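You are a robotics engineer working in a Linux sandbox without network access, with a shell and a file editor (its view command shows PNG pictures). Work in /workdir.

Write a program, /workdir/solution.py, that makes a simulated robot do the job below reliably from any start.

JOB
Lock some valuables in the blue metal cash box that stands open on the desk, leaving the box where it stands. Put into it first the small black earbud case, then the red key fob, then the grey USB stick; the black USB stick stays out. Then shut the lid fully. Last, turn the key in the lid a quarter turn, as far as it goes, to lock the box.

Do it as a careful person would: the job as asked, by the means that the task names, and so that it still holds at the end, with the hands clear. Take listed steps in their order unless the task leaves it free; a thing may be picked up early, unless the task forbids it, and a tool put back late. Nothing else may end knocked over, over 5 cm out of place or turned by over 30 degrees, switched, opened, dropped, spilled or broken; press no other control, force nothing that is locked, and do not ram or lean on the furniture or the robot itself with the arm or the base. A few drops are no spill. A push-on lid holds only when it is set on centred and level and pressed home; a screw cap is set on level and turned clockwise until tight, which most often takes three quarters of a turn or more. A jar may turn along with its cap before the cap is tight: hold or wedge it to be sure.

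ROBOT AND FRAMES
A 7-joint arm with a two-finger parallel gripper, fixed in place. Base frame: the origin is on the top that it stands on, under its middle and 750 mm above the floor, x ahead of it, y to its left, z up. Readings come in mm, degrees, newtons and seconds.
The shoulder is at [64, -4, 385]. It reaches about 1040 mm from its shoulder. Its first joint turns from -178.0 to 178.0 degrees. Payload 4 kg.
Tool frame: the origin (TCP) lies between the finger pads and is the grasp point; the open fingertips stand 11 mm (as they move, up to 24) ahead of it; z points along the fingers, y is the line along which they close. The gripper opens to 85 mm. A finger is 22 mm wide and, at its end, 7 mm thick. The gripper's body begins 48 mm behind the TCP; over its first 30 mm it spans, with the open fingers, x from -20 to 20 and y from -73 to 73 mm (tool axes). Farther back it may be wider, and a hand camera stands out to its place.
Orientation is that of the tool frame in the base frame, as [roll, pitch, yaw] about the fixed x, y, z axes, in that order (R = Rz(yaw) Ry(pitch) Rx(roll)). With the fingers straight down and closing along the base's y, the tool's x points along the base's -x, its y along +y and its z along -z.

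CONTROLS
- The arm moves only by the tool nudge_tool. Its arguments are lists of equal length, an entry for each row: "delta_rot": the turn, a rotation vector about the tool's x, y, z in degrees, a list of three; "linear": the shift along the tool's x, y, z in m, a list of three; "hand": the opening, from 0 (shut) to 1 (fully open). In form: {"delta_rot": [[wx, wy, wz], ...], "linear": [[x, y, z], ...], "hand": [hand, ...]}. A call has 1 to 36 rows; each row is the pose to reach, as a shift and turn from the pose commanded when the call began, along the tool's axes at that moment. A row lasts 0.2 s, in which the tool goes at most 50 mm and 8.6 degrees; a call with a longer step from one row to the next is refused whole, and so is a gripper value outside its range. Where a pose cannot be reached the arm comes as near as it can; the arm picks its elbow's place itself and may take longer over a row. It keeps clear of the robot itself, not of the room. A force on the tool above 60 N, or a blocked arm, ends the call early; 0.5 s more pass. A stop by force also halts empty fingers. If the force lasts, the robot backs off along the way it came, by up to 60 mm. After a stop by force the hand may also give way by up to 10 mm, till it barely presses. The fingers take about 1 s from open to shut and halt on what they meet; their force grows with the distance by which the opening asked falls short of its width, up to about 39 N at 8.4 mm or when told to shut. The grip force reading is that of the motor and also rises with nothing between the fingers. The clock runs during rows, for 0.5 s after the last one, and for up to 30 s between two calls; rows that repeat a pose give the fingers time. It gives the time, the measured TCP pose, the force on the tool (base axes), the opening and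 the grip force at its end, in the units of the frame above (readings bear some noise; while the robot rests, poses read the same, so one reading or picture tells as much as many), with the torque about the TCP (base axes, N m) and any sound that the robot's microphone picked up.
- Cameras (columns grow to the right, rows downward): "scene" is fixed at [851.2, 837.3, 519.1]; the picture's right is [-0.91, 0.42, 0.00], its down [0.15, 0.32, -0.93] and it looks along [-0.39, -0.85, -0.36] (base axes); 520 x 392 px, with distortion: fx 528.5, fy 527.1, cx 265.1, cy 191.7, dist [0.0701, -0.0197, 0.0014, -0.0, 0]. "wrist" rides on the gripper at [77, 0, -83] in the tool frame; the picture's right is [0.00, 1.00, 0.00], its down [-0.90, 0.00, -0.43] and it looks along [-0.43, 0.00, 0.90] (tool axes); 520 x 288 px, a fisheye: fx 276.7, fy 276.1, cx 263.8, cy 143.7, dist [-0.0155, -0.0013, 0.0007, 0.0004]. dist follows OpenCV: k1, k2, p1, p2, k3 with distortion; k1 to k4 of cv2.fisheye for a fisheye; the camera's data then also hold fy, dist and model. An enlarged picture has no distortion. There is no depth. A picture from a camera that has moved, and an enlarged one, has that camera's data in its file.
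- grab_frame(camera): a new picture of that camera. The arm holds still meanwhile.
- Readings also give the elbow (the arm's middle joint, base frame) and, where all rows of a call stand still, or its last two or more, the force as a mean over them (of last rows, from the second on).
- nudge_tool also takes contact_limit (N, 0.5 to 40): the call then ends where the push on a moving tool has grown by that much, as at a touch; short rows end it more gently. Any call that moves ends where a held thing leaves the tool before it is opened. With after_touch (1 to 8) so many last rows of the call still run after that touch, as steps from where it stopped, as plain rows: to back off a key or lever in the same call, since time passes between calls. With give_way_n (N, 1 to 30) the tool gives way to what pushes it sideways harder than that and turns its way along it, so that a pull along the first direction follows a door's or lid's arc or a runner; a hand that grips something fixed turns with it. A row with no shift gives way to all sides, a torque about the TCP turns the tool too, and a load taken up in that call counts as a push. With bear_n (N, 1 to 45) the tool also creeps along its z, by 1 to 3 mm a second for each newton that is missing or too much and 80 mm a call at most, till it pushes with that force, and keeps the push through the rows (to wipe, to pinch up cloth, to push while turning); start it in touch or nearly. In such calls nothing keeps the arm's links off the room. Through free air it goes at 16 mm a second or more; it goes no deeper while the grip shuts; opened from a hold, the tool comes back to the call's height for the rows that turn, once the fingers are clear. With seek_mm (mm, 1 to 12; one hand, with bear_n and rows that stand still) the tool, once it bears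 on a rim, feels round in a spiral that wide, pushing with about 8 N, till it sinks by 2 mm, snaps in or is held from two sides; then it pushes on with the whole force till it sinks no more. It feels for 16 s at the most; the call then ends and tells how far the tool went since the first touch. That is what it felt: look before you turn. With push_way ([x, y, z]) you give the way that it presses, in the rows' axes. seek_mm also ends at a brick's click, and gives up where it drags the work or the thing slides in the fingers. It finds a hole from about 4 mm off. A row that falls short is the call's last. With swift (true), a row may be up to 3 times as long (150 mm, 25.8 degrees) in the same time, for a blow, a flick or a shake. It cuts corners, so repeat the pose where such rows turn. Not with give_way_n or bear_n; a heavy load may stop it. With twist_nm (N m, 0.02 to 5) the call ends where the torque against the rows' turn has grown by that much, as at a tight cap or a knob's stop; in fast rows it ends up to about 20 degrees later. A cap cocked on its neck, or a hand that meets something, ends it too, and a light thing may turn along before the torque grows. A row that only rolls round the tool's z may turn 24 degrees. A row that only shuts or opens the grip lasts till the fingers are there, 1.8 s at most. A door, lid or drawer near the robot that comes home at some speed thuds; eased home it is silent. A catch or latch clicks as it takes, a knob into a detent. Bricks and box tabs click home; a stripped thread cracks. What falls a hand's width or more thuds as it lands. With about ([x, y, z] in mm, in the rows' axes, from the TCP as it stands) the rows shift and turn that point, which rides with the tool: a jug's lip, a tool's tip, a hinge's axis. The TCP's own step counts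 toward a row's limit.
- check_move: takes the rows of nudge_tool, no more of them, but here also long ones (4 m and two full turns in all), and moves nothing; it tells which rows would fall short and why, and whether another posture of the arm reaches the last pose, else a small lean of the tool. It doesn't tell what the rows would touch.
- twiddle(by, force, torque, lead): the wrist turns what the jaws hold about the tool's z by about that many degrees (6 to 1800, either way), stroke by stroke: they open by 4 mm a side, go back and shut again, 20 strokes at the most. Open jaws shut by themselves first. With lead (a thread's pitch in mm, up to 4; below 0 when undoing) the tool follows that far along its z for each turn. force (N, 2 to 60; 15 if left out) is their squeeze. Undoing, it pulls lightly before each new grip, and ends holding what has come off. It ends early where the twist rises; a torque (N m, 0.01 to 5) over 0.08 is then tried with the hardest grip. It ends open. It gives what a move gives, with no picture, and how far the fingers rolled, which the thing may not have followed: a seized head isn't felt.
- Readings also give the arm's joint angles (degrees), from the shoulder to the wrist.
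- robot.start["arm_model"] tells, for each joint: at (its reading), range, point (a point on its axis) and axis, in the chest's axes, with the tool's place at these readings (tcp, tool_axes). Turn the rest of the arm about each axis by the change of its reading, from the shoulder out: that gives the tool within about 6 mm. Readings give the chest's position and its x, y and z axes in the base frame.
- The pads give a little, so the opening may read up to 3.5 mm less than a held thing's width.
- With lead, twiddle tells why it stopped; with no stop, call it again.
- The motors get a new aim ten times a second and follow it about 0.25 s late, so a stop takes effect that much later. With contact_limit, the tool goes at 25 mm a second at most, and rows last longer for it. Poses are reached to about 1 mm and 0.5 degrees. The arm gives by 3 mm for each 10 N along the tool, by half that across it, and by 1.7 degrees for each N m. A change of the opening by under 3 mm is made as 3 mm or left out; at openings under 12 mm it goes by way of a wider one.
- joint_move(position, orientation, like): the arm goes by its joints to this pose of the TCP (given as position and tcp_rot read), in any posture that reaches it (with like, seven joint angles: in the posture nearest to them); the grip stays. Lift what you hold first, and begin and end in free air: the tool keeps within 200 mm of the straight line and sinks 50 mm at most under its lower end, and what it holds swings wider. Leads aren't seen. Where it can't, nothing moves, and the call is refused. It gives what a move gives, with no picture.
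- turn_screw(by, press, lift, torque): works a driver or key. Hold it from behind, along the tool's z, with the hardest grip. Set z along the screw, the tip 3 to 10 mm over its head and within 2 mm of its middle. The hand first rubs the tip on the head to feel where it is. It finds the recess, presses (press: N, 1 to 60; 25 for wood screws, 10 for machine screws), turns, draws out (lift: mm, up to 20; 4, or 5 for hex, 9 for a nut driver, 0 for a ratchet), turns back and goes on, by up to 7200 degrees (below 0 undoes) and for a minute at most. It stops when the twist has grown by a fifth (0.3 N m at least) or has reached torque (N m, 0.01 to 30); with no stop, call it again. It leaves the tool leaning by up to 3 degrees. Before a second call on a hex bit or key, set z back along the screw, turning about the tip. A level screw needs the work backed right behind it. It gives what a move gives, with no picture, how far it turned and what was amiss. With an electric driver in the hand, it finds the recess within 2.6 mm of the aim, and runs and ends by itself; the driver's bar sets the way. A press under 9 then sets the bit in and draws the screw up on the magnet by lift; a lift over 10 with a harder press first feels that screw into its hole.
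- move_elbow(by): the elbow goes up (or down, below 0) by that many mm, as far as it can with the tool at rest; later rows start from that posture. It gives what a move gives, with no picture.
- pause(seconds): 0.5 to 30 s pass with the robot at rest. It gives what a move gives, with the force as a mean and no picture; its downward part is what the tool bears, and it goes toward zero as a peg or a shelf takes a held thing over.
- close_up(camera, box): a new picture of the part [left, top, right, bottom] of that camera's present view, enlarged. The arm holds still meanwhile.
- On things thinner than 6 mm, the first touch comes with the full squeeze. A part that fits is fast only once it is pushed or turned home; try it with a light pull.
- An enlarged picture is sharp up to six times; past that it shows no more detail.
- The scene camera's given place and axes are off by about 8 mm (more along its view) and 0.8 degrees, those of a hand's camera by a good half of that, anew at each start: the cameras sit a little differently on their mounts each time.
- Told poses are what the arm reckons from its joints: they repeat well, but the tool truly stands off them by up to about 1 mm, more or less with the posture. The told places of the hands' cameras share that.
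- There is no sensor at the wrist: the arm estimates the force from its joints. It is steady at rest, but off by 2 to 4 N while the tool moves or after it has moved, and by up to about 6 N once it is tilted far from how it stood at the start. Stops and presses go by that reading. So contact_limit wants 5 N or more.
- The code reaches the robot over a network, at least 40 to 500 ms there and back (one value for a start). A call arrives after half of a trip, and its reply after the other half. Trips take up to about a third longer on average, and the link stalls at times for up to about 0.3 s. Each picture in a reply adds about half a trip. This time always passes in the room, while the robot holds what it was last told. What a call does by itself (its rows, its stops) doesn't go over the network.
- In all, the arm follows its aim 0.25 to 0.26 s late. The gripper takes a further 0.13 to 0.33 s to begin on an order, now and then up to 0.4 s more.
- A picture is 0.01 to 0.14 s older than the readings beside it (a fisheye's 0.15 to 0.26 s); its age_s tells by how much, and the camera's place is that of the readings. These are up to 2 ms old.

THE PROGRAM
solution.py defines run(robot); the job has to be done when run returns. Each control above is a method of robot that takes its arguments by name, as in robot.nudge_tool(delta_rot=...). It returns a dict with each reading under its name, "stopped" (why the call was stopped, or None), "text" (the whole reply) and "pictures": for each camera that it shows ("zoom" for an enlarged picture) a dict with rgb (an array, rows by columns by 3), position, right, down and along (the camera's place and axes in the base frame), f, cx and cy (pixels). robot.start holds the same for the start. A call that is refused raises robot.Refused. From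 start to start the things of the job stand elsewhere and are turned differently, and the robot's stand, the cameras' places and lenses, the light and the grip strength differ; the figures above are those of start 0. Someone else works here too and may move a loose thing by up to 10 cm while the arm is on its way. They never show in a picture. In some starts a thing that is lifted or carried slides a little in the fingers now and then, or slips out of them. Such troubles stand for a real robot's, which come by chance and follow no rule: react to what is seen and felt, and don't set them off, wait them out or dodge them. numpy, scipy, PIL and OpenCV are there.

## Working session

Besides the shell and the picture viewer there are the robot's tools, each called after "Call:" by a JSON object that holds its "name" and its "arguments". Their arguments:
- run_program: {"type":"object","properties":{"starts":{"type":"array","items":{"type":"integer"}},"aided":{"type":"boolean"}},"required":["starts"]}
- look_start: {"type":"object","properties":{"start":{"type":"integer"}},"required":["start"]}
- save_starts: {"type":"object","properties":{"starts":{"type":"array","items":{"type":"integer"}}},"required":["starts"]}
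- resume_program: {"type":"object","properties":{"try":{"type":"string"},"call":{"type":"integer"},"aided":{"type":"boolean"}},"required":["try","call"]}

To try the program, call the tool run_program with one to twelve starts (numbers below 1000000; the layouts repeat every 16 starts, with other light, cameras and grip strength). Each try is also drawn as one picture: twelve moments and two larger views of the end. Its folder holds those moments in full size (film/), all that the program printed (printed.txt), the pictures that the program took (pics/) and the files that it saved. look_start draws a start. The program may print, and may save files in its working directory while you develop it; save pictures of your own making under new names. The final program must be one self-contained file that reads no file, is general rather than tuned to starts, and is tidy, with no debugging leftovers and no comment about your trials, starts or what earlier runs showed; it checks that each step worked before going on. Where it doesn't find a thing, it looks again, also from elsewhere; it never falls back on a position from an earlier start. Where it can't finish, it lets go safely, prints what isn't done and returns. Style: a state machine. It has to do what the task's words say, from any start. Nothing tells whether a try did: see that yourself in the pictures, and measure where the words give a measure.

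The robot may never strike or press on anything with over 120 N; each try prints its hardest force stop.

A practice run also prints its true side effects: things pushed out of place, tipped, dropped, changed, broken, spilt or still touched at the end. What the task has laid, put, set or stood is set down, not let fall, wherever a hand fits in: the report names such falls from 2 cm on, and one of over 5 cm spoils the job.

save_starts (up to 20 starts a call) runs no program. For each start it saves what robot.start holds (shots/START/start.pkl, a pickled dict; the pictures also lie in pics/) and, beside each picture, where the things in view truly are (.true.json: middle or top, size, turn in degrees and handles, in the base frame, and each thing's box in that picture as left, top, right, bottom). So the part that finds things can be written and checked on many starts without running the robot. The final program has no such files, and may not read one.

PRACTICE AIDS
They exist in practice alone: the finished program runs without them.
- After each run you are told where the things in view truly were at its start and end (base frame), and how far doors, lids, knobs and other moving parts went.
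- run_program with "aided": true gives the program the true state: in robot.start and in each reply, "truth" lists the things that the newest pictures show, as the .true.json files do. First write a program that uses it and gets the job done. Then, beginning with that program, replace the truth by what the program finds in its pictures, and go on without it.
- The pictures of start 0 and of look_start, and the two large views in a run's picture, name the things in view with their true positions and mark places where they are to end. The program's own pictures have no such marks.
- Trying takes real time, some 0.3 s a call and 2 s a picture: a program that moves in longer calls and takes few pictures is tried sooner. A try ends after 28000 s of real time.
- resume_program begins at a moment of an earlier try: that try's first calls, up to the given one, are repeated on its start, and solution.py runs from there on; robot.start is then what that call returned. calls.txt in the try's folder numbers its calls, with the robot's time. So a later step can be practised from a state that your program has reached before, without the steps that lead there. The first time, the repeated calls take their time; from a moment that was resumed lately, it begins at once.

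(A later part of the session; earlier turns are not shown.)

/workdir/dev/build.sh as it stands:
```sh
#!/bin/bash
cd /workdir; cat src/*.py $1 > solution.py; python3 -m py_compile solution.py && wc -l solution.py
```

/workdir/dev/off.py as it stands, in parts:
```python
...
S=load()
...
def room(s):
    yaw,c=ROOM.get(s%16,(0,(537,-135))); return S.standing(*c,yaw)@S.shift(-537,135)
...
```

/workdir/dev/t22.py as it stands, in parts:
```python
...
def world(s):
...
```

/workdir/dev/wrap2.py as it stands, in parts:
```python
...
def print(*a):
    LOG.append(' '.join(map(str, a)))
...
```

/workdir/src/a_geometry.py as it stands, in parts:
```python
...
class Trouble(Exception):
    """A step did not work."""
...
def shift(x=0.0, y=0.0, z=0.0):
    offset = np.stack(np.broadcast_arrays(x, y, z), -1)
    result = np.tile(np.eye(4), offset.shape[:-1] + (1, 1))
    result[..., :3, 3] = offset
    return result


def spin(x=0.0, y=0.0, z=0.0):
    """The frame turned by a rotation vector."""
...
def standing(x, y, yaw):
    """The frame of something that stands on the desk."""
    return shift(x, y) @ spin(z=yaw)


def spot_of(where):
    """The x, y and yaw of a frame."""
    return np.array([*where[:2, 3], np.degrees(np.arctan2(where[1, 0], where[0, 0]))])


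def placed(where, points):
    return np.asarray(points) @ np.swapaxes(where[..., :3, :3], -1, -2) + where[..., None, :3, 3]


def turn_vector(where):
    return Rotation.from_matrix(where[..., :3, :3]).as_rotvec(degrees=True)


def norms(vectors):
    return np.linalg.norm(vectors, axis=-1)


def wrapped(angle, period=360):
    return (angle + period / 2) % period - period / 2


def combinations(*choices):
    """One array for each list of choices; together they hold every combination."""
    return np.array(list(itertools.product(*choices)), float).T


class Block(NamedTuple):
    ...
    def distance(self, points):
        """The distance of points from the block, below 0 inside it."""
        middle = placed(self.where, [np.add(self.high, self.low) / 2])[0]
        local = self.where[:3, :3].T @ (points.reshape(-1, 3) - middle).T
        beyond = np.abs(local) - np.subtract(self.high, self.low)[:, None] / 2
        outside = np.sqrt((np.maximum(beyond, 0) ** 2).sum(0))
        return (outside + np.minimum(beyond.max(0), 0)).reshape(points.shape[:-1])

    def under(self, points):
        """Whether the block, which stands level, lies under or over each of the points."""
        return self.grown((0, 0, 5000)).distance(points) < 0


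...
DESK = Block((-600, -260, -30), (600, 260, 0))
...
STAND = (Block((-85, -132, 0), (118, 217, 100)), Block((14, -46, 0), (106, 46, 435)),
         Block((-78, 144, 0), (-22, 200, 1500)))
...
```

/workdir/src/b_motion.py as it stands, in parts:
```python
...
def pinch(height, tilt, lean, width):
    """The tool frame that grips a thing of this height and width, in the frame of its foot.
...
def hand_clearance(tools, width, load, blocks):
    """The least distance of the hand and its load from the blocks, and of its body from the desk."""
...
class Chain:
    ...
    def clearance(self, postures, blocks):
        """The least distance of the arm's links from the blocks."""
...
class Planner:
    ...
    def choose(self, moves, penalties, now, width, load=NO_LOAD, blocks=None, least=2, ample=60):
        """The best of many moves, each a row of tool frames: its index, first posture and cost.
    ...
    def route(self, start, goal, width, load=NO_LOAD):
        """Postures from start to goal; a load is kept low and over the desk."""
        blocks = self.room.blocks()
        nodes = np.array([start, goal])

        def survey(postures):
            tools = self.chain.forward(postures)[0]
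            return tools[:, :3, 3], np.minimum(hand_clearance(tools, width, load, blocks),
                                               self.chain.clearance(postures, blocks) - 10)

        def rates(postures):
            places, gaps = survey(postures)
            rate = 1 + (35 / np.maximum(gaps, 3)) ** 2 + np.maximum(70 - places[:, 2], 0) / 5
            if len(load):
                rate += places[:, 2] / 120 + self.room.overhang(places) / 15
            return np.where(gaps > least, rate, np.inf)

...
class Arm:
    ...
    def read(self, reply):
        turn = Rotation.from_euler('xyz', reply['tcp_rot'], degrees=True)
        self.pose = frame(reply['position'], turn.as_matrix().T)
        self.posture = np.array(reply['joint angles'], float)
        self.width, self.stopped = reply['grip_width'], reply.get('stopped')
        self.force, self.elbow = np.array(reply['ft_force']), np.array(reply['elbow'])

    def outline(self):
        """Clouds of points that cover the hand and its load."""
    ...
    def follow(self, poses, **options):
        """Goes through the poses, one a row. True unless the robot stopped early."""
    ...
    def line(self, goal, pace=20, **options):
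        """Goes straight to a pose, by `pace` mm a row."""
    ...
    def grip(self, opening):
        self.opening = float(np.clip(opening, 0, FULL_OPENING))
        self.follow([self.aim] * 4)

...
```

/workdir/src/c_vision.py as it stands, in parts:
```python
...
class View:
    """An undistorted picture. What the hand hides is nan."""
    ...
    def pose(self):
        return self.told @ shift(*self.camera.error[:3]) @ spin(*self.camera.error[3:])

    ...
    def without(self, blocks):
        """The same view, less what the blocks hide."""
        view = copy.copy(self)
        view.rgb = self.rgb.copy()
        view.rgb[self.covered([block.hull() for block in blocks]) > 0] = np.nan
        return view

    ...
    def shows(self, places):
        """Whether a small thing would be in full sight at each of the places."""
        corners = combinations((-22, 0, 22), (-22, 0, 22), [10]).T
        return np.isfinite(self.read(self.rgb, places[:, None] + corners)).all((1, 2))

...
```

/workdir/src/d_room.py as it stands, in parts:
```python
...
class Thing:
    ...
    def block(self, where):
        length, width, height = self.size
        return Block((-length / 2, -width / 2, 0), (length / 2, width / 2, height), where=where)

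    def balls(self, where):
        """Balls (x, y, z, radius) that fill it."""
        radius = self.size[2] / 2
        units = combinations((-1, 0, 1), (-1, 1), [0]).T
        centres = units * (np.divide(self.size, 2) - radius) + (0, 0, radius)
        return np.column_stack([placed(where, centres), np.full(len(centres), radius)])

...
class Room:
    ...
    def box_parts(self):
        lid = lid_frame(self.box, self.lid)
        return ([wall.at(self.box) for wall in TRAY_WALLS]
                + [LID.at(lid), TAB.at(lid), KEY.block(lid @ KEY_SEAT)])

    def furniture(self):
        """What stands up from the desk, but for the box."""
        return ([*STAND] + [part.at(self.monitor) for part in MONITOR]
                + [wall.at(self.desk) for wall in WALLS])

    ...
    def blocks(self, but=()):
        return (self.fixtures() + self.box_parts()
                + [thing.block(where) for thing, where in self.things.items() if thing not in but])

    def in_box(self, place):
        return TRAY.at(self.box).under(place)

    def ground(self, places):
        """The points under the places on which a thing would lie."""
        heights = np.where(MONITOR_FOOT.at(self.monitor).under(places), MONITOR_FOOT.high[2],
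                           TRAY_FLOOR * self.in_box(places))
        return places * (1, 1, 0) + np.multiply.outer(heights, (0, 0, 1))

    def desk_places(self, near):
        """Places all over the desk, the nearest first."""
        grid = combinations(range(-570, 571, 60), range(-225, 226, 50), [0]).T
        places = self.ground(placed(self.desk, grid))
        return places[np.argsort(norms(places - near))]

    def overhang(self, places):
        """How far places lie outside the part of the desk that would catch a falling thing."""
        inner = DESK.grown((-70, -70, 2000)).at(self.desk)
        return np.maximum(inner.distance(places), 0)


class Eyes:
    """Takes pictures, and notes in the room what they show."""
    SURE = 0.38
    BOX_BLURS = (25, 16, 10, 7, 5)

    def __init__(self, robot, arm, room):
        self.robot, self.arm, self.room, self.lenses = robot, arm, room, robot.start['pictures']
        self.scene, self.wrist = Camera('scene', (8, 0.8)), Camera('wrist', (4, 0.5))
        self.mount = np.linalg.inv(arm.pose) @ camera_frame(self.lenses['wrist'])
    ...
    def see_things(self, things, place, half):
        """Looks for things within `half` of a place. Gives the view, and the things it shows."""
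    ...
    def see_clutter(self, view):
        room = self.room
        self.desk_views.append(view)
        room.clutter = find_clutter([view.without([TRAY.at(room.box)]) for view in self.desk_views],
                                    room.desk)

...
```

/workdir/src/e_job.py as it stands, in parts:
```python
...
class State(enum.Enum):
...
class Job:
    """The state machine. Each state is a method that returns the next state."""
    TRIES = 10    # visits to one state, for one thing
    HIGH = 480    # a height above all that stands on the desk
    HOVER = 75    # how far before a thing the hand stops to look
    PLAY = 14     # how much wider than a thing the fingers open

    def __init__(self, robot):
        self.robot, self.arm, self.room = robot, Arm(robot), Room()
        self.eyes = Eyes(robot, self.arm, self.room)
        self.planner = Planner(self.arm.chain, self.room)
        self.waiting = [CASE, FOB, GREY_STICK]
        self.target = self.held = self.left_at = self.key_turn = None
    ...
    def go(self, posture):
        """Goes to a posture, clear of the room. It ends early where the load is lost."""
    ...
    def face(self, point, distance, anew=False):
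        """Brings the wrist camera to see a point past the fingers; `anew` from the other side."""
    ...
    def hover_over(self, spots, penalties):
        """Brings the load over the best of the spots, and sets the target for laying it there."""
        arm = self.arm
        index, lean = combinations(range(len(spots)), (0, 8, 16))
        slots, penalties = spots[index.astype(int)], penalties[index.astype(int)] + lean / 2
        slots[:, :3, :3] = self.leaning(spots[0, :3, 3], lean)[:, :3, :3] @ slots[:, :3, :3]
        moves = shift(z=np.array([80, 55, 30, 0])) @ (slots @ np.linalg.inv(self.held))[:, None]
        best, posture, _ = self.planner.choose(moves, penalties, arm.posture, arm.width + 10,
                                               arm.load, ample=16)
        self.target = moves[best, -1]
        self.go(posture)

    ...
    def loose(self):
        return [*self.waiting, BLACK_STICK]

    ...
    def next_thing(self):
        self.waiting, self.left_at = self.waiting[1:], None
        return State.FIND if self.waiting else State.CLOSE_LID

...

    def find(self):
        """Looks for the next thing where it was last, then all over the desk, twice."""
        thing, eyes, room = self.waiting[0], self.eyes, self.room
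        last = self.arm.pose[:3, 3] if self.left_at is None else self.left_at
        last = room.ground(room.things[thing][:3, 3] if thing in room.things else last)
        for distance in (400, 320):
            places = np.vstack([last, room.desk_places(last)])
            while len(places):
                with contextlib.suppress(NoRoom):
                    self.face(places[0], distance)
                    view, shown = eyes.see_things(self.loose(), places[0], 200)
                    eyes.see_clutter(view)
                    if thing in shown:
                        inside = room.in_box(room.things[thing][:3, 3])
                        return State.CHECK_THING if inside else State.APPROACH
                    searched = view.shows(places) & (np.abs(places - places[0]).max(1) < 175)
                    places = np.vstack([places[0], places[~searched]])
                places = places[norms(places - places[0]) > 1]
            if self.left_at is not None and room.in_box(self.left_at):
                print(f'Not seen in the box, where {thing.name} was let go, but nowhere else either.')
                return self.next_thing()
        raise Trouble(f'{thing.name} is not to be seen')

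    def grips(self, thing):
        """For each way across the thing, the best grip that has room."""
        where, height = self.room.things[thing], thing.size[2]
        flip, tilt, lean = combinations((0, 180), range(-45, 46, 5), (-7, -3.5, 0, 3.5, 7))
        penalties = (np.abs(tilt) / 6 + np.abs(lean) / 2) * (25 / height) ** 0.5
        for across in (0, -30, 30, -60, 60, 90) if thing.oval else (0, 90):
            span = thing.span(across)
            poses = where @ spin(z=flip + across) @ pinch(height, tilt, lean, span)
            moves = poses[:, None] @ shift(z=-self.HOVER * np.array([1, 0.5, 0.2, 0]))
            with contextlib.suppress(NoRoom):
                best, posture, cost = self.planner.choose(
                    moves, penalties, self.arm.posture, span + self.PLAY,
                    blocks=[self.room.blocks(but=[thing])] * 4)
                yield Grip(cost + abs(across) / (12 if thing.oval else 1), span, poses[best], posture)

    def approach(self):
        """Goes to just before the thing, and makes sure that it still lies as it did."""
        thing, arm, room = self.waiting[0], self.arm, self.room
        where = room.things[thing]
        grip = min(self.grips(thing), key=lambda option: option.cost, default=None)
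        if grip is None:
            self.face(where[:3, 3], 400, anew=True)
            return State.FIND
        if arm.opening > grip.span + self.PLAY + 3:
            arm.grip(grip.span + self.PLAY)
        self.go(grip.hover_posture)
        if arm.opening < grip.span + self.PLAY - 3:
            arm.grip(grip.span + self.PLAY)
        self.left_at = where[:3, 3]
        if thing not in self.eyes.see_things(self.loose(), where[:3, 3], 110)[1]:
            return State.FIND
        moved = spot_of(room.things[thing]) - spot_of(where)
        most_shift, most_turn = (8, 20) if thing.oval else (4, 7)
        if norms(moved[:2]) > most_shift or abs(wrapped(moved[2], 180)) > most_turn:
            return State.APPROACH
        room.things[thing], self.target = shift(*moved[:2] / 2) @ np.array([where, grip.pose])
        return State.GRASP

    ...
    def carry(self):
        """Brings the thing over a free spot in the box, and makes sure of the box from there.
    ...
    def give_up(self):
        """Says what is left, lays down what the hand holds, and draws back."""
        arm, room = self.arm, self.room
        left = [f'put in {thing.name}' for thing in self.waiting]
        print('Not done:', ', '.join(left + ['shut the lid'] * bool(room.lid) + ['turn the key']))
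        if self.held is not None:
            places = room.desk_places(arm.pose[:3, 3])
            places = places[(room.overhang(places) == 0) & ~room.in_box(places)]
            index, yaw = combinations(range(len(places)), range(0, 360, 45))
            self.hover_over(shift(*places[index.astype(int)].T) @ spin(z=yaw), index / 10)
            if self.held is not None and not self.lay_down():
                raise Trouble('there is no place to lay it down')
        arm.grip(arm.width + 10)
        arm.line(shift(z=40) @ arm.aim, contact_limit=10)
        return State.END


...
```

```bash
cd /workdir && cat dev/exp_grip.py; cat dev/brief.py
```

```text
def run(robot):
    np.set_printoptions(precision=1, suppress=True, linewidth=170)
    job = Job(robot); arm, rm = job.arm, job.room
    dx = -50 if abs(robot.start['position'][0] - 380.1) > 1 else 0
    last = {}
    class R:
        Refused = robot.Refused
        def __getattr__(s, k):
            def f(**kw):
                r = getattr(robot, k)(**kw); last['r'] = r
                st = [t for t in r.get('truth') or [] if t['name'] == 'USB stick']
                if st: last['s'] = min(st, key=lambda t: t['centre'][0])
                return r
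            return f
    arm.robot = R()
    t = [t for t in robot.start['truth'] if t['name'] == 'cash box'][0]
    rm.box = standing(*t['centre'][:2], t['yaw']); rm.monitor = shift(537 + dx, -109); rm.desk = shift(445 + dx, -65)
    arm.line(shift(z=30) @ arm.aim)
    where = standing(180 + dx, -222, -90)
    def posture(pose):
        p = pose[None]; return arm.chain.solve(arm.chain.guess(p, 0), p, 30)[0][0]
    arm.grip(32)
    first = False
    for across, tilt, lean, gap in [(0, 0, 7.5, .8), (0, 0, 7.5, .8), (0, 0, 7.5, 1.5), (0, 0, 10, .8), (0, 0, 12, .5), (0, 0, 7.5, 2.2), (0, 0, 7.5, 3)]:
        if dx and not across: break
        span = 56 if across else 18
        opts = [shift(z=gap - 2.5) @ where @ spin(z=across) @ pinch(8, tilt * k, lean * k, span) for k in (1, -1)]
        pose = min(opts, key=lambda p: p[0, 2]); hover = pose @ shift(z=-75)
        arm.grip(span + 14)
        job.go(posture(hover))
        if first:
            first = False
            arm.robot.close_up(camera='wrist', box=[0, 0, 520, 288])
            arm.line(pose @ shift(z=-6), 5)
            arm.line(shift(z=-6) @ pose, .5, contact_limit=7)
            tip = placed(arm.pose, [(0, s * (arm.width / 2 + k), fingertip(arm.width)) for s in (-1, 1) for k in (0, 7)])
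            print('touch', arm.pose[:3, 3], arm.force, arm.width, 'tips z', tip[:, 2], arm.stopped is not None)
            arm.line(hover, 10)
        ok = arm.line(pose, 5, contact_limit=10); f0 = arm.force; arm.grip(0); w0 = arm.width; f1 = arm.force; p0 = arm.pose
        s0 = placed(np.linalg.inv(arm.pose), [last['s']['centre']])[0]
        arm.line(pose @ shift(z=-25), 10); arm.grip(0); w1 = arm.width
        a = arm.aim
        sa = placed(np.linalg.inv(arm.pose), [last['s']['centre']])[0]
        for _ in range(3):
            if arm.width > 5: arm.follow([a @ shift(z=-40 * (k % 2)) for k in range(1, 33)] + [a, a])
        if arm.width > 5: arm.read(arm.robot.pause(seconds=30))
        s1 = placed(np.linalg.inv(arm.pose), [last['s']['centre']])[0]
        print(across, tilt, lean, gap, ok, f0, f1, 'w', w0, w1, arm.width, s0, sa, s1, last['s']['tilt'], last['s']['yaw'], last['r']['grip_force'])
        arm.line(shift(z=1) @ pose, 5, contact_limit=10); arm.grip(span + 14); arm.line(hover, 10)
        s = last['s']; where = standing(*s['centre'][:2], s['yaw'] + 90)
        if abs(s['centre'][0] - 180 - dx) > 25: print('gone', s['centre']); break
import sys,re,glob
for pat in sys.argv[1:]:
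  for d in sorted(glob.glob(f'/workdir/runs/{pat}*/log.txt')):
    L=open(d).read().split('\n'); st=[l.split()[0] for l in L if re.match(r'[A-Z_]+ \d',l)]
    ab={'SURVEY':'S','CALIBRATE':'Cal','FIND':'F','APPROACH':'A','GRASP':'G','CARRY':'C','SET_DOWN':'D','CHECK_THING':'T|','CLOSE_LID':'L','CHECK_LID':'l','CHECK_KEY':'k','TURN_KEY':'K','GIVE_UP':'X'}
    print(d.split('/')[-2],''.join(ab.get(s,s) for s in st),'looks',sum('see the black' in l for l in L))
    for l in L:
        if 'left the tool' in l or 'Stopped' in l or 'Not ' in l or 'Error' in l or 'thud' in l or ('MOVED' in l and 'GRASP' not in l) or ('STOP' in l and 'force on the tool changed' not in l): print('   ',l.strip()[:140])
        if 'slid' in l:
            v=[float(x) for x in re.findall(r'slid \[(.*)\]',l)[0].split()]
            if max(map(abs,v))>4: print('    slid',v,l.split()[1])
```

```bash
cd /workdir && cat > dev/exp_case.py <<'E'


def run(robot):
    np.set_printoptions(precision=1, suppress=True, linewidth=170)
    job = Job(robot); arm, rm = job.arm, job.room
    last = {}
    class R:
        Refused = robot.Refused
        def __getattr__(s, k):
            def f(**kw):
                r = getattr(robot, k)(**kw); last['r'] = r
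                for t in r.get('truth') or []:
                    if t['name'] == 'earbud case': last['s'] = t
                return r
            return f
    arm.robot = R()
    T = {t['name']: t for t in robot.start['truth']}; last['s'] = T['earbud case']
    rm.box = standing(*T['cash box']['centre'][:2], T['cash box']['yaw']); rm.monitor = shift(537, -109); rm.desk = shift(445, -65)
    arm.line(shift(z=30) @ arm.aim)
    for across, tilt, lean, dx in [(0, 0, 0, 0), (22, 0, 0, 0), (22, 15, 0, 0), (22, 15, 3.5, 4), (45, 0, 0, 0), (45, 15, 0, 4), (22, 30, 7, 0), (90, 15, 0, 0), (60, 30, 0, 0)]:
        s = last['s']; where = standing(*s['centre'][:2], s['yaw'])
        flip, sign = combinations((0, 180), (-1, 1))
        poses = where @ spin(z=flip + across) @ shift(dx) @ pinch(25, tilt * sign, lean * sign, 50)
        moves = poses[:, None] @ shift(z=-75 * np.array([1, 0.5, 0]))
        best, posture, _ = job.planner.choose(moves, np.zeros(4), arm.posture, 75)
        arm.grip(75); job.go(posture); pose = poses[best]
        ok = arm.line(pose, 5, contact_limit=10); arm.grip(0); w0 = arm.width
        def rel():
            s = last['s']; F = np.linalg.inv(arm.pose) @ shift(*s['centre']) @ spin(z=s['yaw'])
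            return np.r_[F[:3, 3], wrapped(spot_of(F)[2], 180), s['tilt']]
        r0 = rel()
        arm.line(shift(z=20) @ pose, 10); arm.grip(0); w1 = arm.width; r1 = rel(); a = arm.aim
        for _ in range(3):
            if arm.width > 5: arm.follow([shift(z=30 * (k % 2)) @ a for k in range(1, 33)] + [a, a])
        if arm.width > 5: arm.read(arm.robot.pause(seconds=15))
        arm.robot.grab_frame(camera='wrist')
        print(across, tilt, lean, dx, ok, 'w', w0, w1, arm.width, r0, rel(), last['r'].get('grip_force'))
        arm.line(shift(z=1) @ pose, 5, contact_limit=10); arm.grip(75); arm.line(pose @ shift(z=-75), 10)
        arm.robot.grab_frame(camera='wrist')
E
dev/build.sh dev/exp_case.py
```

```text
1386 solution.py
```

Call:
{"name": "run_program", "arguments": {"starts": [5], "aided": true}}

```text
start 5: the program crashed; ended at 192 s after 49 calls; force stops 0; side effects: none; picture: runs/024_start5/film.png
truly, at the start (base frame, mm): earbud case middle [744.0, 32.0, 13.0], turned -161.0 degrees; cash box middle [384.0, 85.0, 30.0], turned -81.0 degrees; key fob middle [615.0, 120.0, 6.0], turned -138.0 degrees; USB stick middle [180.0, -222.0, 4.0], turned 180.0 degrees; cash box lid middle [478.0, 99.0, 138.0], turned to 100.0 degrees (shut 0.0, open 100.0); cash box key middle [501.0, 103.0, 178.0], turned to 90.0 degrees (shut 0.0, open 90.0); monitor middle [537.0, -135.0, 211.0], turned 180.0 degrees; coin middle [384.0, 163.0, 6.0], turned -77.0 degrees; coin middle [393.0, 118.0, 5.0], turned -79.0 degrees
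truly, at the end (base frame, mm): earbud case middle [743.0, 34.0, 13.0], turned -159.0 degrees; cash box middle [384.0, 85.0, 30.0], turned -81.0 degrees; key fob middle [615.0, 120.0, 6.0], turned -138.0 degrees; USB stick middle [180.0, -222.0, 4.0], turned 180.0 degrees; cash box lid middle [478.0, 99.0, 138.0], turned to 100.0 degrees (shut 0.0, open 100.0); cash box key middle [501.0, 103.0, 178.0], turned to 90.0 degrees (shut 0.0, open 90.0); PIN note middle [910.0, 120.0, 1.0], its own corners [[933.0, 155.0, 0.0], [875.0, 143.0, 0.0], [887.0, 84.0, 0.0], [946.0, 97.0, 0.0]], 100% lying open; monitor middle [537.0, -135.0, 211.0], turned 180.0 degrees; drinking glass middle [985.0, -100.0, 75.0], turned 180.0 degrees; kitchen roll middle [915.0, -220.0, 115.0], turned 180.0 degrees; coin middle [393.0, 118.0, 5.0], turned -79.0 degrees; coin middle [346.0, 66.0, 5.0], turned -77.0 degrees; coin middle [330.0, 114.0, 5.0], turned -77.0 degrees
truly, parts that move: cash box lid turns from 0 (shut) to 100 (open) degrees: 100 at the start, 100 to 100 on the way, 100 at the end; cash box key turns from 0 (shut) to 90 (open) degrees: 90 at the start, 90 to 90 on the way, 90 at the end
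0 0 0 0 True w 46.8 46.8 46.8 [ 0.3  0.1 10.5 -0.2  0. ] [-0.4  0.1 10.9 -0.2  0. ] None
22 0 0 0 True w 48.8 48.8 48.8 [ 0.8 -0.6 10.7 21.1  0. ] [ 0.5 -1.  11.3 21.1  0. ] None
22 15 0 0 True w 49.2 49.2 49.2 [ 0.3 -0.4 12.8 21.7  0. ] [ 0.8 -0.6 13.7 21.7  0. ] None
Traceback (most recent call last):
  File "solution.py", line 1372, in run
    best, posture, _ = job.planner.choose(moves, np.zeros(4), arm.posture, 75)
                       ~~~~~~~~~~~~~~~~~~^^^^^^^^^^^^^^^^^^^^^^^^^^^^^^^^^^^^^
  File "solution.py", line 294, in choose
    raise NoRoom('the arm has no room there')
<run_path>.NoRoom: the arm has no room there
```

```bash
cd /workdir && python3 - <<'E'
p='dev/exp_case.py'; s=open(p).read()
s=s.replace("[(0, 0, 0, 0), (22, 0, 0, 0), (22, 15, 0, 0), (22, 15, 3.5, 4),","[(22, 15, 3.5, 4),")
s=s.replace("flip, sign = combinations((0, 180), (-1, 1))","flip, sign, s2, s3 = combinations((0, 180), (-1, 1), (-1, 1), (-1, 1))")
s=s.replace("flip + across)","flip + across * s3)").replace("lean * sign","lean * s2").replace("np.zeros(4)","np.zeros(16)")
s=s.replace("        best, posture, _ = job.planner.choose(moves, np.zeros(16), arm.posture, 75)","        try: best, posture, _ = job.planner.choose(moves, np.zeros(16), arm.posture, 75)\n        except NoRoom: print('skip'); continue")
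open(p,'w').write(s)
E
dev/build.sh dev/exp_case.py
```

```text
1387 solution.py
```

Call:
{"name": "run_program", "arguments": {"starts": [5], "aided": true}}

```text
start 5: the program ran to its end; ended at 370 s after 94 calls; force stops 0; side effects: none; picture: runs/025_start5/film.png
truly, at the start (base frame, mm): earbud case middle [744.0, 32.0, 13.0], turned -161.0 degrees; cash box middle [384.0, 85.0, 30.0], turned -81.0 degrees; key fob middle [615.0, 120.0, 6.0], turned -138.0 degrees; USB stick middle [180.0, -222.0, 4.0], turned 180.0 degrees; cash box lid middle [478.0, 99.0, 138.0], turned to 100.0 degrees (shut 0.0, open 100.0); cash box key middle [501.0, 103.0, 178.0], turned to 90.0 degrees (shut 0.0, open 90.0); monitor middle [537.0, -135.0, 211.0], turned 180.0 degrees; coin middle [384.0, 163.0, 6.0], turned -77.0 degrees; coin middle [393.0, 118.0, 5.0], turned -79.0 degrees
truly, at the end (base frame, mm): earbud case middle [743.0, 28.0, 13.0], turned -169.0 degrees; cash box middle [384.0, 85.0, 30.0], turned -81.0 degrees; key fob middle [615.0, 120.0, 6.0], turned -138.0 degrees; USB stick middle [180.0, -222.0, 4.0], turned 180.0 degrees; cash box lid middle [478.0, 99.0, 138.0], turned to 100.0 degrees (shut 0.0, open 100.0); cash box key middle [501.0, 103.0, 178.0], turned to 90.0 degrees (shut 0.0, open 90.0); PIN note middle [910.0, 120.0, 1.0], its own corners [[933.0, 155.0, 0.0], [875.0, 143.0, 0.0], [887.0, 84.0, 0.0], [946.0, 97.0, 0.0]], 100% lying open; monitor middle [537.0, -135.0, 211.0], turned 180.0 degrees; monitor cord middle [652.0, -242.0, 57.0]; drinking glass middle [985.0, -100.0, 75.0], turned 180.0 degrees; coin middle [393.0, 118.0, 5.0], turned -79.0 degrees; kitchen roll middle [915.0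, -220.0, 115.0], turned 180.0 degrees; coin middle [346.0, 66.0, 5.0], turned -77.0 degrees; coin middle [330.0, 114.0, 5.0], turned -77.0 degrees
truly, parts that move: cash box lid turns from 0 (shut) to 100 (open) degrees: 100 at the start, 100 to 100 on the way, 100 at the end; cash box key turns from 0 (shut) to 90 (open) degrees: 90 at the start, 90 to 90 on the way, 90 at the end
22 15 3.5 4 True w 49.6 49.6 49.6 [  4.1  -0.2  14.  -23.4   0. ] [  4.    0.7  14.  -23.4   0. ] None
45 0 0 0 True w 54.4 54.4 54.0 [  0.3  -0.3  11.1 -44.1   0. ] [ -0.   -0.7  11.2 -44.1   0. ] None
45 15 0 4 True w 54.8 54.8 54.8 [  3.6   0.5  12.3 -45.9   0. ] [  3.9  -0.1  12.6 -45.9   0. ] None
22 30 7 0 True w 49.6 49.6 49.6 [  2.3   0.   17.7 -25.8   0. ] [  2.1   0.2  17.8 -26.    0. ] None
90 15 0 0 True w 61.2 61.2 61.2 [ -0.3  -0.1  13.3 -90.    0. ] [  0.   -0.7  14.  -89.9   0. ] None
60 30 0 0 True w 58.3 58.3 58.0 [  1.2   0.3  15.  -63.3   0. ] [  1.3   0.4  14.8 -62.4   0. ] None
```

```bash
cd /workdir/dev && cat t22.py | head -50; echo ------; cat t25.py
```

```text
from off import *
import sys,time
def world(s):
    st=pickle.load(open(f'/workdir/shots/{s}/start.pkl','rb'))
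    job=S.Job(types.SimpleNamespace(start=st)); T=layout(s); R=room(s); rm=job.room
    rm.box=tframe(T['cash box']); rm.monitor=R@S.shift(537,-109); rm.desk=R@S.shift(445,-65)
    rm.clutter=[S.Block((408,-228,0),(588,-96,260),where=rm.desk),S.Block((516,-84,0),(588,-12,260),where=rm.desk)]
    for th,n in((S.CASE,'earbud case'),(S.FOB,'key fob')):
        if n in T: rm.things[th]=tframe(T[n])
    rm.things[S.GREY_STICK]=R@S.standing(180,-222,-90); rm.things[S.BLACK_STICK]=R@S.standing(220,-222,-90)
    return job
def desc(g):
    z=g.pose[:3,2]; y=g.pose[:3,1]
    return 'cost %.0f span %.0f lean %.0f tilt %.0f'%(g.cost,g.span,np.degrees(np.arcsin(y[2])),np.degrees(np.arcsin(g.pose[2,0])))
if __name__=='__main__':
  for s in range(16):
    job=world(s)
    for th in (S.CASE,S.FOB,S.GREY_STICK):
        if th in job.room.things:
            G=sorted(job.grips(th),key=lambda g:g.cost)
            print(s,th.name[4:9],S.spot_of(job.room.things[th]),desc(G[0]) if G else None,G[0].hover_posture.round() if G else '')
def logged_job(name,n):
    V,L=runlog(name); v=[v for v in V if v.p['n']<=n][-1]
    job=S.Job(types.SimpleNamespace(start=L['start'])); r=v.p['room']; rm=job.room
    TH={t.name:t for t in (S.CASE,S.FOB,S.GREY_STICK,S.BLACK_STICK)}
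    rm.box,rm.monitor,rm.desk,rm.lid=r['box'],r['monitor'],r['desk'],r['lid']; rm.clutter=[S.Block(*b) for b in r['clutter']]; rm.things={TH[k]:w for k,w in r['things'].items()}
    return job,V
------
from t22 import *
def carry(s,th=S.GREY_STICK):
    job=world(s); arm=job.arm; ch=arm.chain
    g=min(job.grips(th),key=lambda g:g.cost)
    job.held=np.linalg.inv(g.pose)@job.room.things.pop(th); arm.load=th.balls(job.held); arm.width=g.span; arm.posture=g.hover_posture
    goal=[]; job.go=goal.append; job.eyes.see_box=lambda *a:None
    t=time.process_time(); job.carry(); t1=time.process_time()-t
    return job,goal[0],t1
if __name__=='__main__':
  for s in map(int,sys.argv[1:]):
    job,goal,t1=carry(s); arm=job.arm; ch=arm.chain
    for k in range(2):
        t=time.process_time(); P=job.planner.route(arm.posture,goal,arm.width,arm.load); t=time.process_time()-t
        Q=np.vstack([np.linspace(a,b,20) for a,b in zip(P,P[1:])]); T=ch.forward(Q)[0]; B=job.room.blocks()
        print(s,'cpu %.1f %.1f'%(t1,t),'maxz %.0f len %.0f hand %.0f arm %.0f'%(T[:,2,3].max(),S.norms(np.diff(T[:,:3,3],axis=0)).sum(),S.hand_clearance(T,arm.width,arm.load,B).min(),ch.clearance(Q,B).min()),ch.forward(P)[0][:,:3,3].round().astype(int).tolist())
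```

```bash
cd /workdir/dev && cat > t32.py <<'E'
from t22 import *
s=int(sys.argv[1]); job=world(s); R=room(s); rng=np.random.default_rng(1)
for th in (S.CASE,S.FOB): job.room.things.pop(th,None)
xs=range(130,520,40)
print('    ',*['%4d'%x for x in xs])
for y in range(-270,190,45):
    row=[]
    for x in xs:
        p=job.room.ground(S.placed(R,[(x,y,0)]))[0]; c=''
        for yaw in (0,45,90,135):
            job.room.things[S.GREY_STICK]=S.shift(*p)@S.spin(z=yaw)
            g=next(job.grips(S.GREY_STICK),None)
            c+='.' if g is None else 'x' if g.span<20 else 'l'
        row.append(c if not job.room.in_box(p) else c.upper().replace('.',':'))
    print('%4d'%y,*row,flush=True)
E
(OMP_NUM_THREADS=1 timeout 560 python3 t32.py 0 > /tmp/a0.txt &  OMP_NUM_THREADS=1 timeout 560 python3 t32.py 6 > /tmp/a6.txt; wait); cat /tmp/a0.txt /tmp/a6.txt
```

```text
      130  170  210  250  290  330  370  410  450  490
-270 xxxx xxxx lxxl xxxx xxxx xx.x xx.x xx.x xx.x xl.x
-225 xxxx xxxx llll xxll xxxx xxxx xxxx xxll .... ....
-180 xlxx xxxx llxx xxxx xxxl x... .... .... .... ....
-135 .l.x .lxx xxxl lxxl .x.l .... .... .... .... ....
 -90 .... .x.x lxx. lxxl lxxl lxx. .x.l .... l.x. lxx.
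 -45 .... xxll xxxl lxxl lxxx lxxx lxxx .... l... ....
   0 .... xxll xxxl xxxx xxxx xxxx xx.l lllx :LLL xxll
  45 .... xxll xxxx xxxx xxxx .x.l ll.. LX:: XXX: :LXX
  90 .... xxlx xxxx xxxx lxxx .l.x :::: :::: XXXX XXXX
 135 .... xxlx xxxx xxxx xxxx xlxx .lxx .... :L:: X:XX
 180 .... xxxx xxxx xxxx xxxx xxxx xlxx xlxx .... ::L:
      130  170  210  250  290  330  370  410  450  490
-270 xxxx xxxx lxxl xxxx xxxx xx.x xx.x xx.x xx.x xl.x
-225 xxxx xxxx llll xxll xxxx xxxx xxxx xxll .... ....
-180 xlxx xxxx llxx xxxx xxxl x... .... .... .... ....
-135 .l.x .lxx xxxl lxxl .x.l .... .... .... .... ....
 -90 .... .x.x .... .... .... .... .... .... .... .x..
 -45 .... x.l. .... .... .... .... .... .... .... ....
   0 .... .... .... .... .... .... .... .... .... xxlx
  45 .... .... .... .... .... .... :::: :::: :XXL x.lx
  90 .... xxll .lxx l... L::: :XXL XXXX XXXX L::L x..l
 135 .... xxll xxxx l..x L::L XXXX XXXX LXXX :::: l.x.
 180 .... xxxx xxxx xllx LXXL ::L: :LL: XLLX xllx .x.l
```

```bash
cd /workdir && python3 - <<'E'
p='src/b_motion.py'; s=open(p).read()
s=s.replace("rate += places[:, 2] / 120 + self.room.overhang(places) / 15","rate += places[:, 2] / 50 + self.room.exposure(places) / 20")
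s=s.replace("a load is kept low and over the desk.","a load is kept low and away from the desk's edge.")
open(p,'w').write(s)
p='src/d_room.py'; s=open(p).read()
old=s[s.index("    def desk_places(self, near)"):s.index("class Eyes")]
new='''    def desk_places(self):
        """Places all over the desk, but for those under the robot."""
        places = placed(self.desk, combinations(range(-570, 571, 60), range(-225, 226, 50), [0]).T)
        return self.ground(places[~STAND[0].under(places)])

    def exposure(self, places):
        """How far places lie out in the strip from which a falling thing may leave the desk."""
        forward = placed(np.linalg.inv(self.desk), places)[:, 1]
        return np.maximum(forward - DESK.high[1] + 150, 0) * ~self.in_box(places)


'''
s=s.replace(old,new)
open(p,'w').write(s)
p='src/e_job.py'; s=open(p).read()
old=s[s.index("    def find(self)"):s.index("    def grips(self")]
new='''    def find(self):
        """Looks for the next thing where it was last, then wherever it is most likely to be."""
        thing, eyes, room = self.waiting[0], self.eyes, self.room
        place = self.arm.pose[:3, 3] if self.left_at is None else self.left_at
        place = room.ground(room.things[thing][:3, 3] if thing in room.things else place)
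        places = room.desk_places()
        hopes = 1 / (200 + norms(places - place)) ** 2
        closeness = np.exp(-(norms(places[:, None] - places) / 130) ** 2)
        for look in range(self.LOOKS):
            with contextlib.suppress(NoRoom):
                self.face(place, (400, 400, 320)[look % 3])
                view, shown = eyes.see_things(self.loose(), place, 200)
                eyes.see_clutter(view)
                if thing in shown:
                    inside = room.in_box(room.things[thing][:3, 3])
                    return State.CHECK_THING if inside else State.APPROACH
                hopes[view.shows(places) & (np.abs(places - place).max(1) < 175)] /= 20
            hopes[norms(places - place) < 70] /= 8
            place = places[(np.sqrt(hopes) * (closeness @ hopes)).argmax()]
            if look > self.LOOKS / 3 and self.left_at is not None and room.in_box(self.left_at):
                print(f'Not seen in the box, where {thing.name} was let go, nor anywhere else.')
                return self.next_thing()
        raise Trouble(f'{thing.name} is not to be seen')

'''
s=s.replace(old,new)
s=s.replace('''    TRIES = 10    # visits to one state, for one thing
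''','''    TRIES = 10    # visits to one state, for one thing
    LOOKS = 36    # views in one search
''')
s=s.replace('''        self.left_at = where[:3, 3]
        if thing not in self.eyes.see_things(self.loose(), where[:3, 3], 110)[1]:
            return State.FIND
        moved = spot_of(room.things[thing]) - spot_of(where)
''','''        found_twice = self.left_at is not None and norms(self.left_at - where[:3, 3]) < 8
        self.left_at = where[:3, 3]
        if thing not in self.eyes.see_things(self.loose(), where[:3, 3], 110)[1] and not found_twice:
            return State.FIND
        moved = spot_of(room.things.get(thing, where)) - spot_of(where)
''')
s=s.replace('''        best, posture, _ = self.planner.choose(moves, penalties, arm.posture, arm.width + 10,
''','''        way = np.linalg.inv(arm.pose) @ moves[:, 0]
        penalties += norms(way[:, :3, 3]) / 50 + norms(turn_vector(way)) / 25
        best, posture, _ = self.planner.choose(moves, penalties, arm.posture, arm.width + 10,
''')
s=s.replace('''            places = room.desk_places(arm.pose[:3, 3])
            places = places[(room.overhang(places) == 0) & ~room.in_box(places)]
''','''            places = room.desk_places()
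            places = places[(room.exposure(places) < 80) & ~room.in_box(places)]
''')
s=s.replace("@ spin(z=yaw), index / 10)","@ spin(z=yaw), np.zeros(len(yaw)))")
open(p,'w').write(s)
E
cd dev; cat > t33.py <<'E'
from t22 import *
from t25 import carry
def show(s,job,goal,t1):
    arm=job.arm; ch=arm.chain
    t=time.process_time(); P=job.planner.route(arm.posture,goal,arm.width,arm.load); t=time.process_time()-t
    Q=np.vstack([np.linspace(a,b,20) for a,b in zip(P,P[1:])]); T=ch.forward(Q)[0]; B=job.room.blocks(); R=np.linalg.inv(room(s))
    print(s,'cpu %.1f %.1f'%(t1,t),'maxz %.0f len %.0f hand %.0f arm %.0f'%(T[:,2,3].max(),S.norms(np.diff(T[:,:3,3],axis=0)).sum(),S.hand_clearance(T,arm.width,arm.load,B).min(),ch.clearance(Q,B).min()),(R@ch.forward(P)[0])[:,:3,3].round().astype(int).tolist(),flush=True)
for s in map(int,sys.argv[2:]):
    job=world(s); arm=job.arm; th={'c':S.CASE,'s':S.GREY_STICK}[sys.argv[1]]
    if th not in job.room.things: continue
    g=min(job.grips(th),key=lambda g:g.cost)
    job.held=np.linalg.inv(g.pose)@job.room.things.pop(th); arm.load=th.balls(job.held); arm.width=g.span; arm.posture=g.hover_posture; arm.pose=arm.chain.forward(arm.posture[None])[0][0]
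    if th is S.GREY_STICK:
        job.waiting=[th]; job.room.things[S.CASE]=job.room.box@S.shift(-56,0,5)@S.spin(z=90); job.room.things[S.FOB]=job.room.box@S.shift(56,0,5)
    goal=[]; job.go=goal.append; job.eyes.see_box=lambda *a:None
    t=time.process_time(); job.carry(); show(s,job,goal[0],time.process_time()-t)
E
(OMP_NUM_THREADS=1 python3 t33.py c 0 1 2 3 4 5 6 7 8 9 10 11 12 13 14 15 > /tmp/a0.txt & OMP_NUM_THREADS=1 python3 t33.py s 0 1 2 4 5 6 8 9 11 12 13 15 > /tmp/a6.txt; wait); cat /tmp/a0.txt /tmp/a6.txt | cut -c1-230
```

```text
0 cpu 1.1 0.5 maxz 110 len 368 hand 18 arm 53 [[800, 27, 100], [575, -4, 105], [522, 125, 110]]
1 cpu 1.0 0.4 maxz 109 len 267 hand 21 arm 63 [[703, 10, 99], [582, 50, 106], [446, 77, 109]]
2 cpu 1.2 0.9 maxz 116 len 430 hand 16 arm 66 [[584, -3, 99], [690, 35, 116], [602, 162, 110], [450, 115, 109]]
3 cpu 0.9 1.9 maxz 216 len 490 hand 18 arm 72 [[834, -27, 91], [834, -1, 114], [780, -37, 216], [594, -26, 169], [553, 84, 111]]
4 cpu 1.1 1.0 maxz 109 len 584 hand 19 arm 89 [[702, 168, 99], [690, 60, 87], [494, 35, 87], [477, 112, 103], [314, 103, 109]]
5 cpu 1.1 2.3 maxz 296 len 667 hand 24 arm 63 [[744, 32, 99], [497, -4, 296], [312, -12, 159], [393, 30, 109]]
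6 cpu 1.1 0.4 maxz 138 len 268 hand 26 arm 111 [[555, 121, 99], [574, 30, 138], [428, 104, 109]]
7 cpu 0.7 0.4 maxz 128 len 441 hand 26 arm 102 [[871, 75, 83], [578, -16, 128], [497, 74, 111]]
8 cpu 1.2 0.5 maxz 129 len 546 hand 25 arm 106 [[787, 147, 96], [751, 48, 95], [759, 26, 83], [470, 16, 129], [365, 47, 110]]
9 cpu 1.1 0.8 maxz 135 len 363 hand 15 arm 82 [[510, 47, 101], [562, 50, 113], [420, 169, 135], [308, 132, 113]]
10 cpu 1.1 0.5 maxz 120 len 431 hand 29 arm 48 [[763, -2, 99], [436, 41, 120], [400, 129, 109]]
11 cpu 1.0 0.4 maxz 122 len 565 hand 30 arm 99 [[788, 183, 89], [691, 26, 82], [391, 48, 122], [330, 82, 110]]
12 cpu 1.3 0.4 maxz 131 len 247 hand 27 arm 62 [[750, 9, 99], [654, 34, 131], [527, 92, 109]]
13 cpu 1.2 0.6 maxz 126 len 471 hand 26 arm 94 [[750, 108, 99], [732, 51, 72], [631, -23, 111], [550, 35, 126], [430, 157, 109]]
14 cpu 0.9 3.5 maxz 300 len 836 hand 19 arm 98 [[574, 163, 89], [637, -19, 106], [552, -17, 300], [335, 37, 221], [331, -1, 149], [403, 53, 109]]
15 cpu 0.9 0.5 maxz 134 len 564 hand 29 arm 68 [[820, 5, 97], [428, 26, 134], [339, 155, 111]]
0 cpu 0.8 3.9 maxz 291 len 800 hand 19 arm 48 [[180, -230, 100], [100, -150, 234], [153, -72, 291], [255, 29, 277], [508, 65, 111]]
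1 cpu 0.8 3.8 maxz 305 len 660 hand 16 arm 48 [[180, -230, 100], [169, -159, 189], [140, -102, 230], [199, -2, 284], [215, 42, 305], [390, 122, 111]]
2 cpu 0.7 3.9 maxz 309 len 679 hand 15 arm 48 [[180, -230, 100], [146, -163, 202], [147, -104, 229], [186, -9, 281], [202, 61, 309], [378, 108, 111]]
4 cpu 0.6 2.6 maxz 249 len 577 hand 13 arm 50 [[180, -230, 100], [106, -98, 233], [169, 60, 249], [241, 116, 110]]
5 cpu 0.7 4.0 maxz 374 len 873 hand 14 arm 48 [[180, -230, 100], [141, -111, 188], [133, -160, 331], [149, 29, 374], [376, 82, 111]]
6 cpu 0.7 4.4 maxz 280 len 695 hand 15 arm 48 [[180, -230, 100], [177, -169, 130], [149, -156, 236], [143, -86, 265], [165, -15, 280], [214, 77, 274], [288, 98, 238], [376, 152, 111]]
8 cpu 0.8 2.4 maxz 291 len 645 hand 8 arm 77 [[180, -222, 100], [169, -187, 106], [131, -113, 158], [121, -30, 214], [281, 10, 291], [358, 99, 110]]
9 cpu 0.7 4.7 maxz 538 len 1362 hand 20 arm 45 [[185, -230, 101], [143, -173, 210], [578, -134, 538], [546, 5, 414], [511, 46, 306], [337, 173, 111]]
11 cpu 0.9 2.6 maxz 288 len 676 hand 11 arm 49 [[180, -230, 100], [162, -153, 197], [124, -6, 231], [272, 22, 288], [332, 117, 111]]
12 cpu 0.8 4.9 maxz 447 len 1036 hand 17 arm 45 [[185, -230, 101], [181, -158, 168], [96, -141, 334], [195, -102, 421], [238, 50, 447], [487, 45, 111]]
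13 cpu 0.8 5.9 maxz 432 len 989 hand 15 arm 44 [[185, -230, 101], [156, -212, 172], [187, -186, 365], [205, -51, 419], [322, 77, 432], [449, 99, 111]]
15 cpu 0.7 4.3 maxz 393 len 891 hand 19 arm 48 [[180, -230, 100], [186, -163, 161], [85, -120, 245], [186, -102, 381], [259, 56, 393], [337, 90, 111]]
```

```bash
cd /workdir/dev && cat > t34.py <<'E'
from t22 import *
s=int(sys.argv[1]); job=world(s); arm=job.arm; rm=job.room; R=room(s)
rm.things={S.CASE:R@S.standing(220,-222,0)}
def go(p): arm.posture=p; arm.pose=arm.chain.forward(p[None])[0][0]
job.go=go; arm.opening=85; arm.width=85
P=rm.desk_places(); seen=np.zeros(len(P),int); out=[]
def see(things,place,half):
    F=arm.pose@job.eyes.mount; ray=place-F[:3,3]; ray/=S.norms(ray); r=np.cross(F[:3,1],ray); r/=S.norms(r)
    pic=dict(position=F[:3,3],right=r,down=np.cross(ray,r),along=ray,f=260/np.tan(np.arctan(260/S.norms(place-F[:3,3]))),cx=260,cy=260,rgb=np.ones((520,520,3)))
    v=S.View(job.eyes.wrist,pic,arm.outline()).without(rm.furniture()+rm.box_parts())
    seen[v.shows(P)&(np.abs(P-place).max(1)<190)]+=1
    out.append((*S.placed(np.linalg.inv(R),[place])[0,:2].astype(int).tolist(),int(100*(seen>0).mean())))
    return v,[]
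job.eyes.see_things=see; job.eyes.see_clutter=lambda v:None
t=time.process_time()
try: job.find()
except S.Trouble: pass
print(s,out,time.process_time()-t)
print(np.round(S.placed(np.linalg.inv(R),P[seen==0])[:,:2]).astype(int).tolist())
E
(OMP_NUM_THREADS=1 python3 t34.py 4 > /tmp/a0.txt & OMP_NUM_THREADS=1 python3 t34.py 6 > /tmp/a6.txt; wait); cat /tmp/a0.txt /tmp/a6.txt
```

```text
4 [(219, -221, 14), (295, -90, 19), (235, -40, 21), (475, -190, 23), (114, -140, 24), (174, 9, 25), (-5, -190, 30), (595, -190, 40), (355, 60, 44), (475, -290, 48), (175, -90, 49), (175, 109, 51), (655, 59, 63), (295, 10, 63), (894, -139, 71), (535, -140, 71), (295, 160, 71), (955, 59, 80), (775, -290, 83), (114, -140, 83), (-125, 159, 83), (775, -90, 83), (175, -90, 83), (55, -190, 83), (174, 9, 83), (835, 160, 84), (295, 10, 84), (475, -190, 84), (175, 109, 84), (355, 110, 84), (535, -140, 84), (235, 160, 84), (595, -190, 84), (-65, -140, 84), (535, -240, 84)] 3.252618408
[[-125, 160], [-5, -190], [55, -190], [115, -140], [115, 10], [175, -90], [175, -40], [175, 10], [175, 60], [175, 110], [175, 160], [235, 10], [235, 160], [295, 10], [295, 160], [355, 10], [355, 60], [355, 110], [355, 160], [475, -190], [475, -140], [535, -190], [535, -140], [535, -90], [595, -190], [595, -140], [1015, -240], [1015, -190]]
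6 [(220, -222, 14), (355, -90, 18), (475, -190, 25), (-5, -190, 30), (295, 10, 34), (475, 60, 43), (595, -190, 51), (115, -140, 51), (475, -290, 55), (355, 60, 55), (775, 10, 72), (-65, -140, 72), (835, -240, 82), (415, 10, 82), (-125, 10, 85), (295, 110, 85), (535, -140, 85), (415, 160, 85), (955, 10, 88), (655, -290, 88), (115, -140, 88), (295, -190, 88), (355, 60, 88), (415, 10, 88), (535, -140, 88), (475, 110, 88), (295, 110, 88), (-65, -140, 88), (595, -190, 88), (415, 160, 88), (715, 110, 88), (235, 60, 88), (-125, -90, 88), (115, -140, 88)] 3.5594569170000003
[[-65, -140], [-5, -140], [55, -140], [115, -140], [295, 60], [295, 110], [295, 160], [355, 60], [415, 10], [415, 60], [415, 160], [475, 10], [475, 60], [475, 110], [475, 160], [535, -190], [535, -140], [535, -90], [595, -190], [595, -140]]
```

```bash
cd /workdir && python3 - <<'E'
p='src/d_room.py'; s=open(p).read()
old=s[s.index("    def desk_places(self)"):s.index("    def exposure")]
new='''    def desk_places(self):
        """Places all over the desk that have room for a thing."""
        places = placed(self.desk, combinations(range(-570, 571, 60), range(-225, 226, 50), [0]).T)
        gaps = np.min([block.distance(places) for block in self.furniture() + self.box_parts()], 0)
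        return self.ground(places[gaps > 35])

'''
s=s.replace(old,new)
open(p,'w').write(s)
p='src/e_job.py'; s=open(p).read()
s=s.replace("hopes = 1 / (200 + norms(places - place)) ** 2","hopes = 1 / (350 + norms(places - place)) ** 2")
s=s.replace("hopes[norms(places - place) < 70] /= 8","hopes[norms(places - place) < 90] /= 10")
open(p,'w').write(s)
E
cd dev; (OMP_NUM_THREADS=1 python3 t34.py 4 > /tmp/a0.txt & OMP_NUM_THREADS=1 python3 t34.py 6 > /tmp/a6.txt; wait); cat /tmp/a0.txt /tmp/a6.txt; cd ..; dev/build.sh dev/wrap2.py
```

```text
4 [(219, -221, 17), (355, -90, 26), (655, -40, 41), (535, -240, 50), (-65, -240, 56), (234, 59, 59), (475, 109, 65), (835, -190, 76), (895, 60, 87), (235, -40, 88), (114, 159, 89), (775, -290, 93), (715, 160, 93), (1014, 109, 95), (355, -140, 96), (295, -290, 96), (595, -90, 97), (-125, -140, 97), (775, 10, 97), (1014, -90, 100), (475, -240, 100), (115, -190, 100), (415, 110, 100), (235, -40, 100), (114, 159, 100), (655, -140, 100), (-125, -290, 100), (775, -290, 100), (1014, 109, 100), (295, 60, 100), (114, -290, 100)] 4.007260367
[]
6 [(220, -222, 16), (355, -90, 21), (-65, -240, 29), (595, -40, 45), (175, 10, 48), (715, -190, 60), (895, 10, 77), (355, 110, 79), (-125, 10, 82), (655, -290, 88), (295, 10, 89), (595, 160, 92), (415, -240, 95), (115, -240, 95), (475, -90, 95), (835, 110, 95), (955, -90, 98), (-125, 110, 98), (775, -290, 99), (1015, 110, 99), (-65, -240, 99), (355, -140, 99), (355, 110, 99), (595, 160, 99), (595, -290, 99), (175, 110, 99), (715, -40, 99), (115, -240, 99), (415, -40, 99)] 3.760002917
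[[1015, -290]]
1432 solution.py
```

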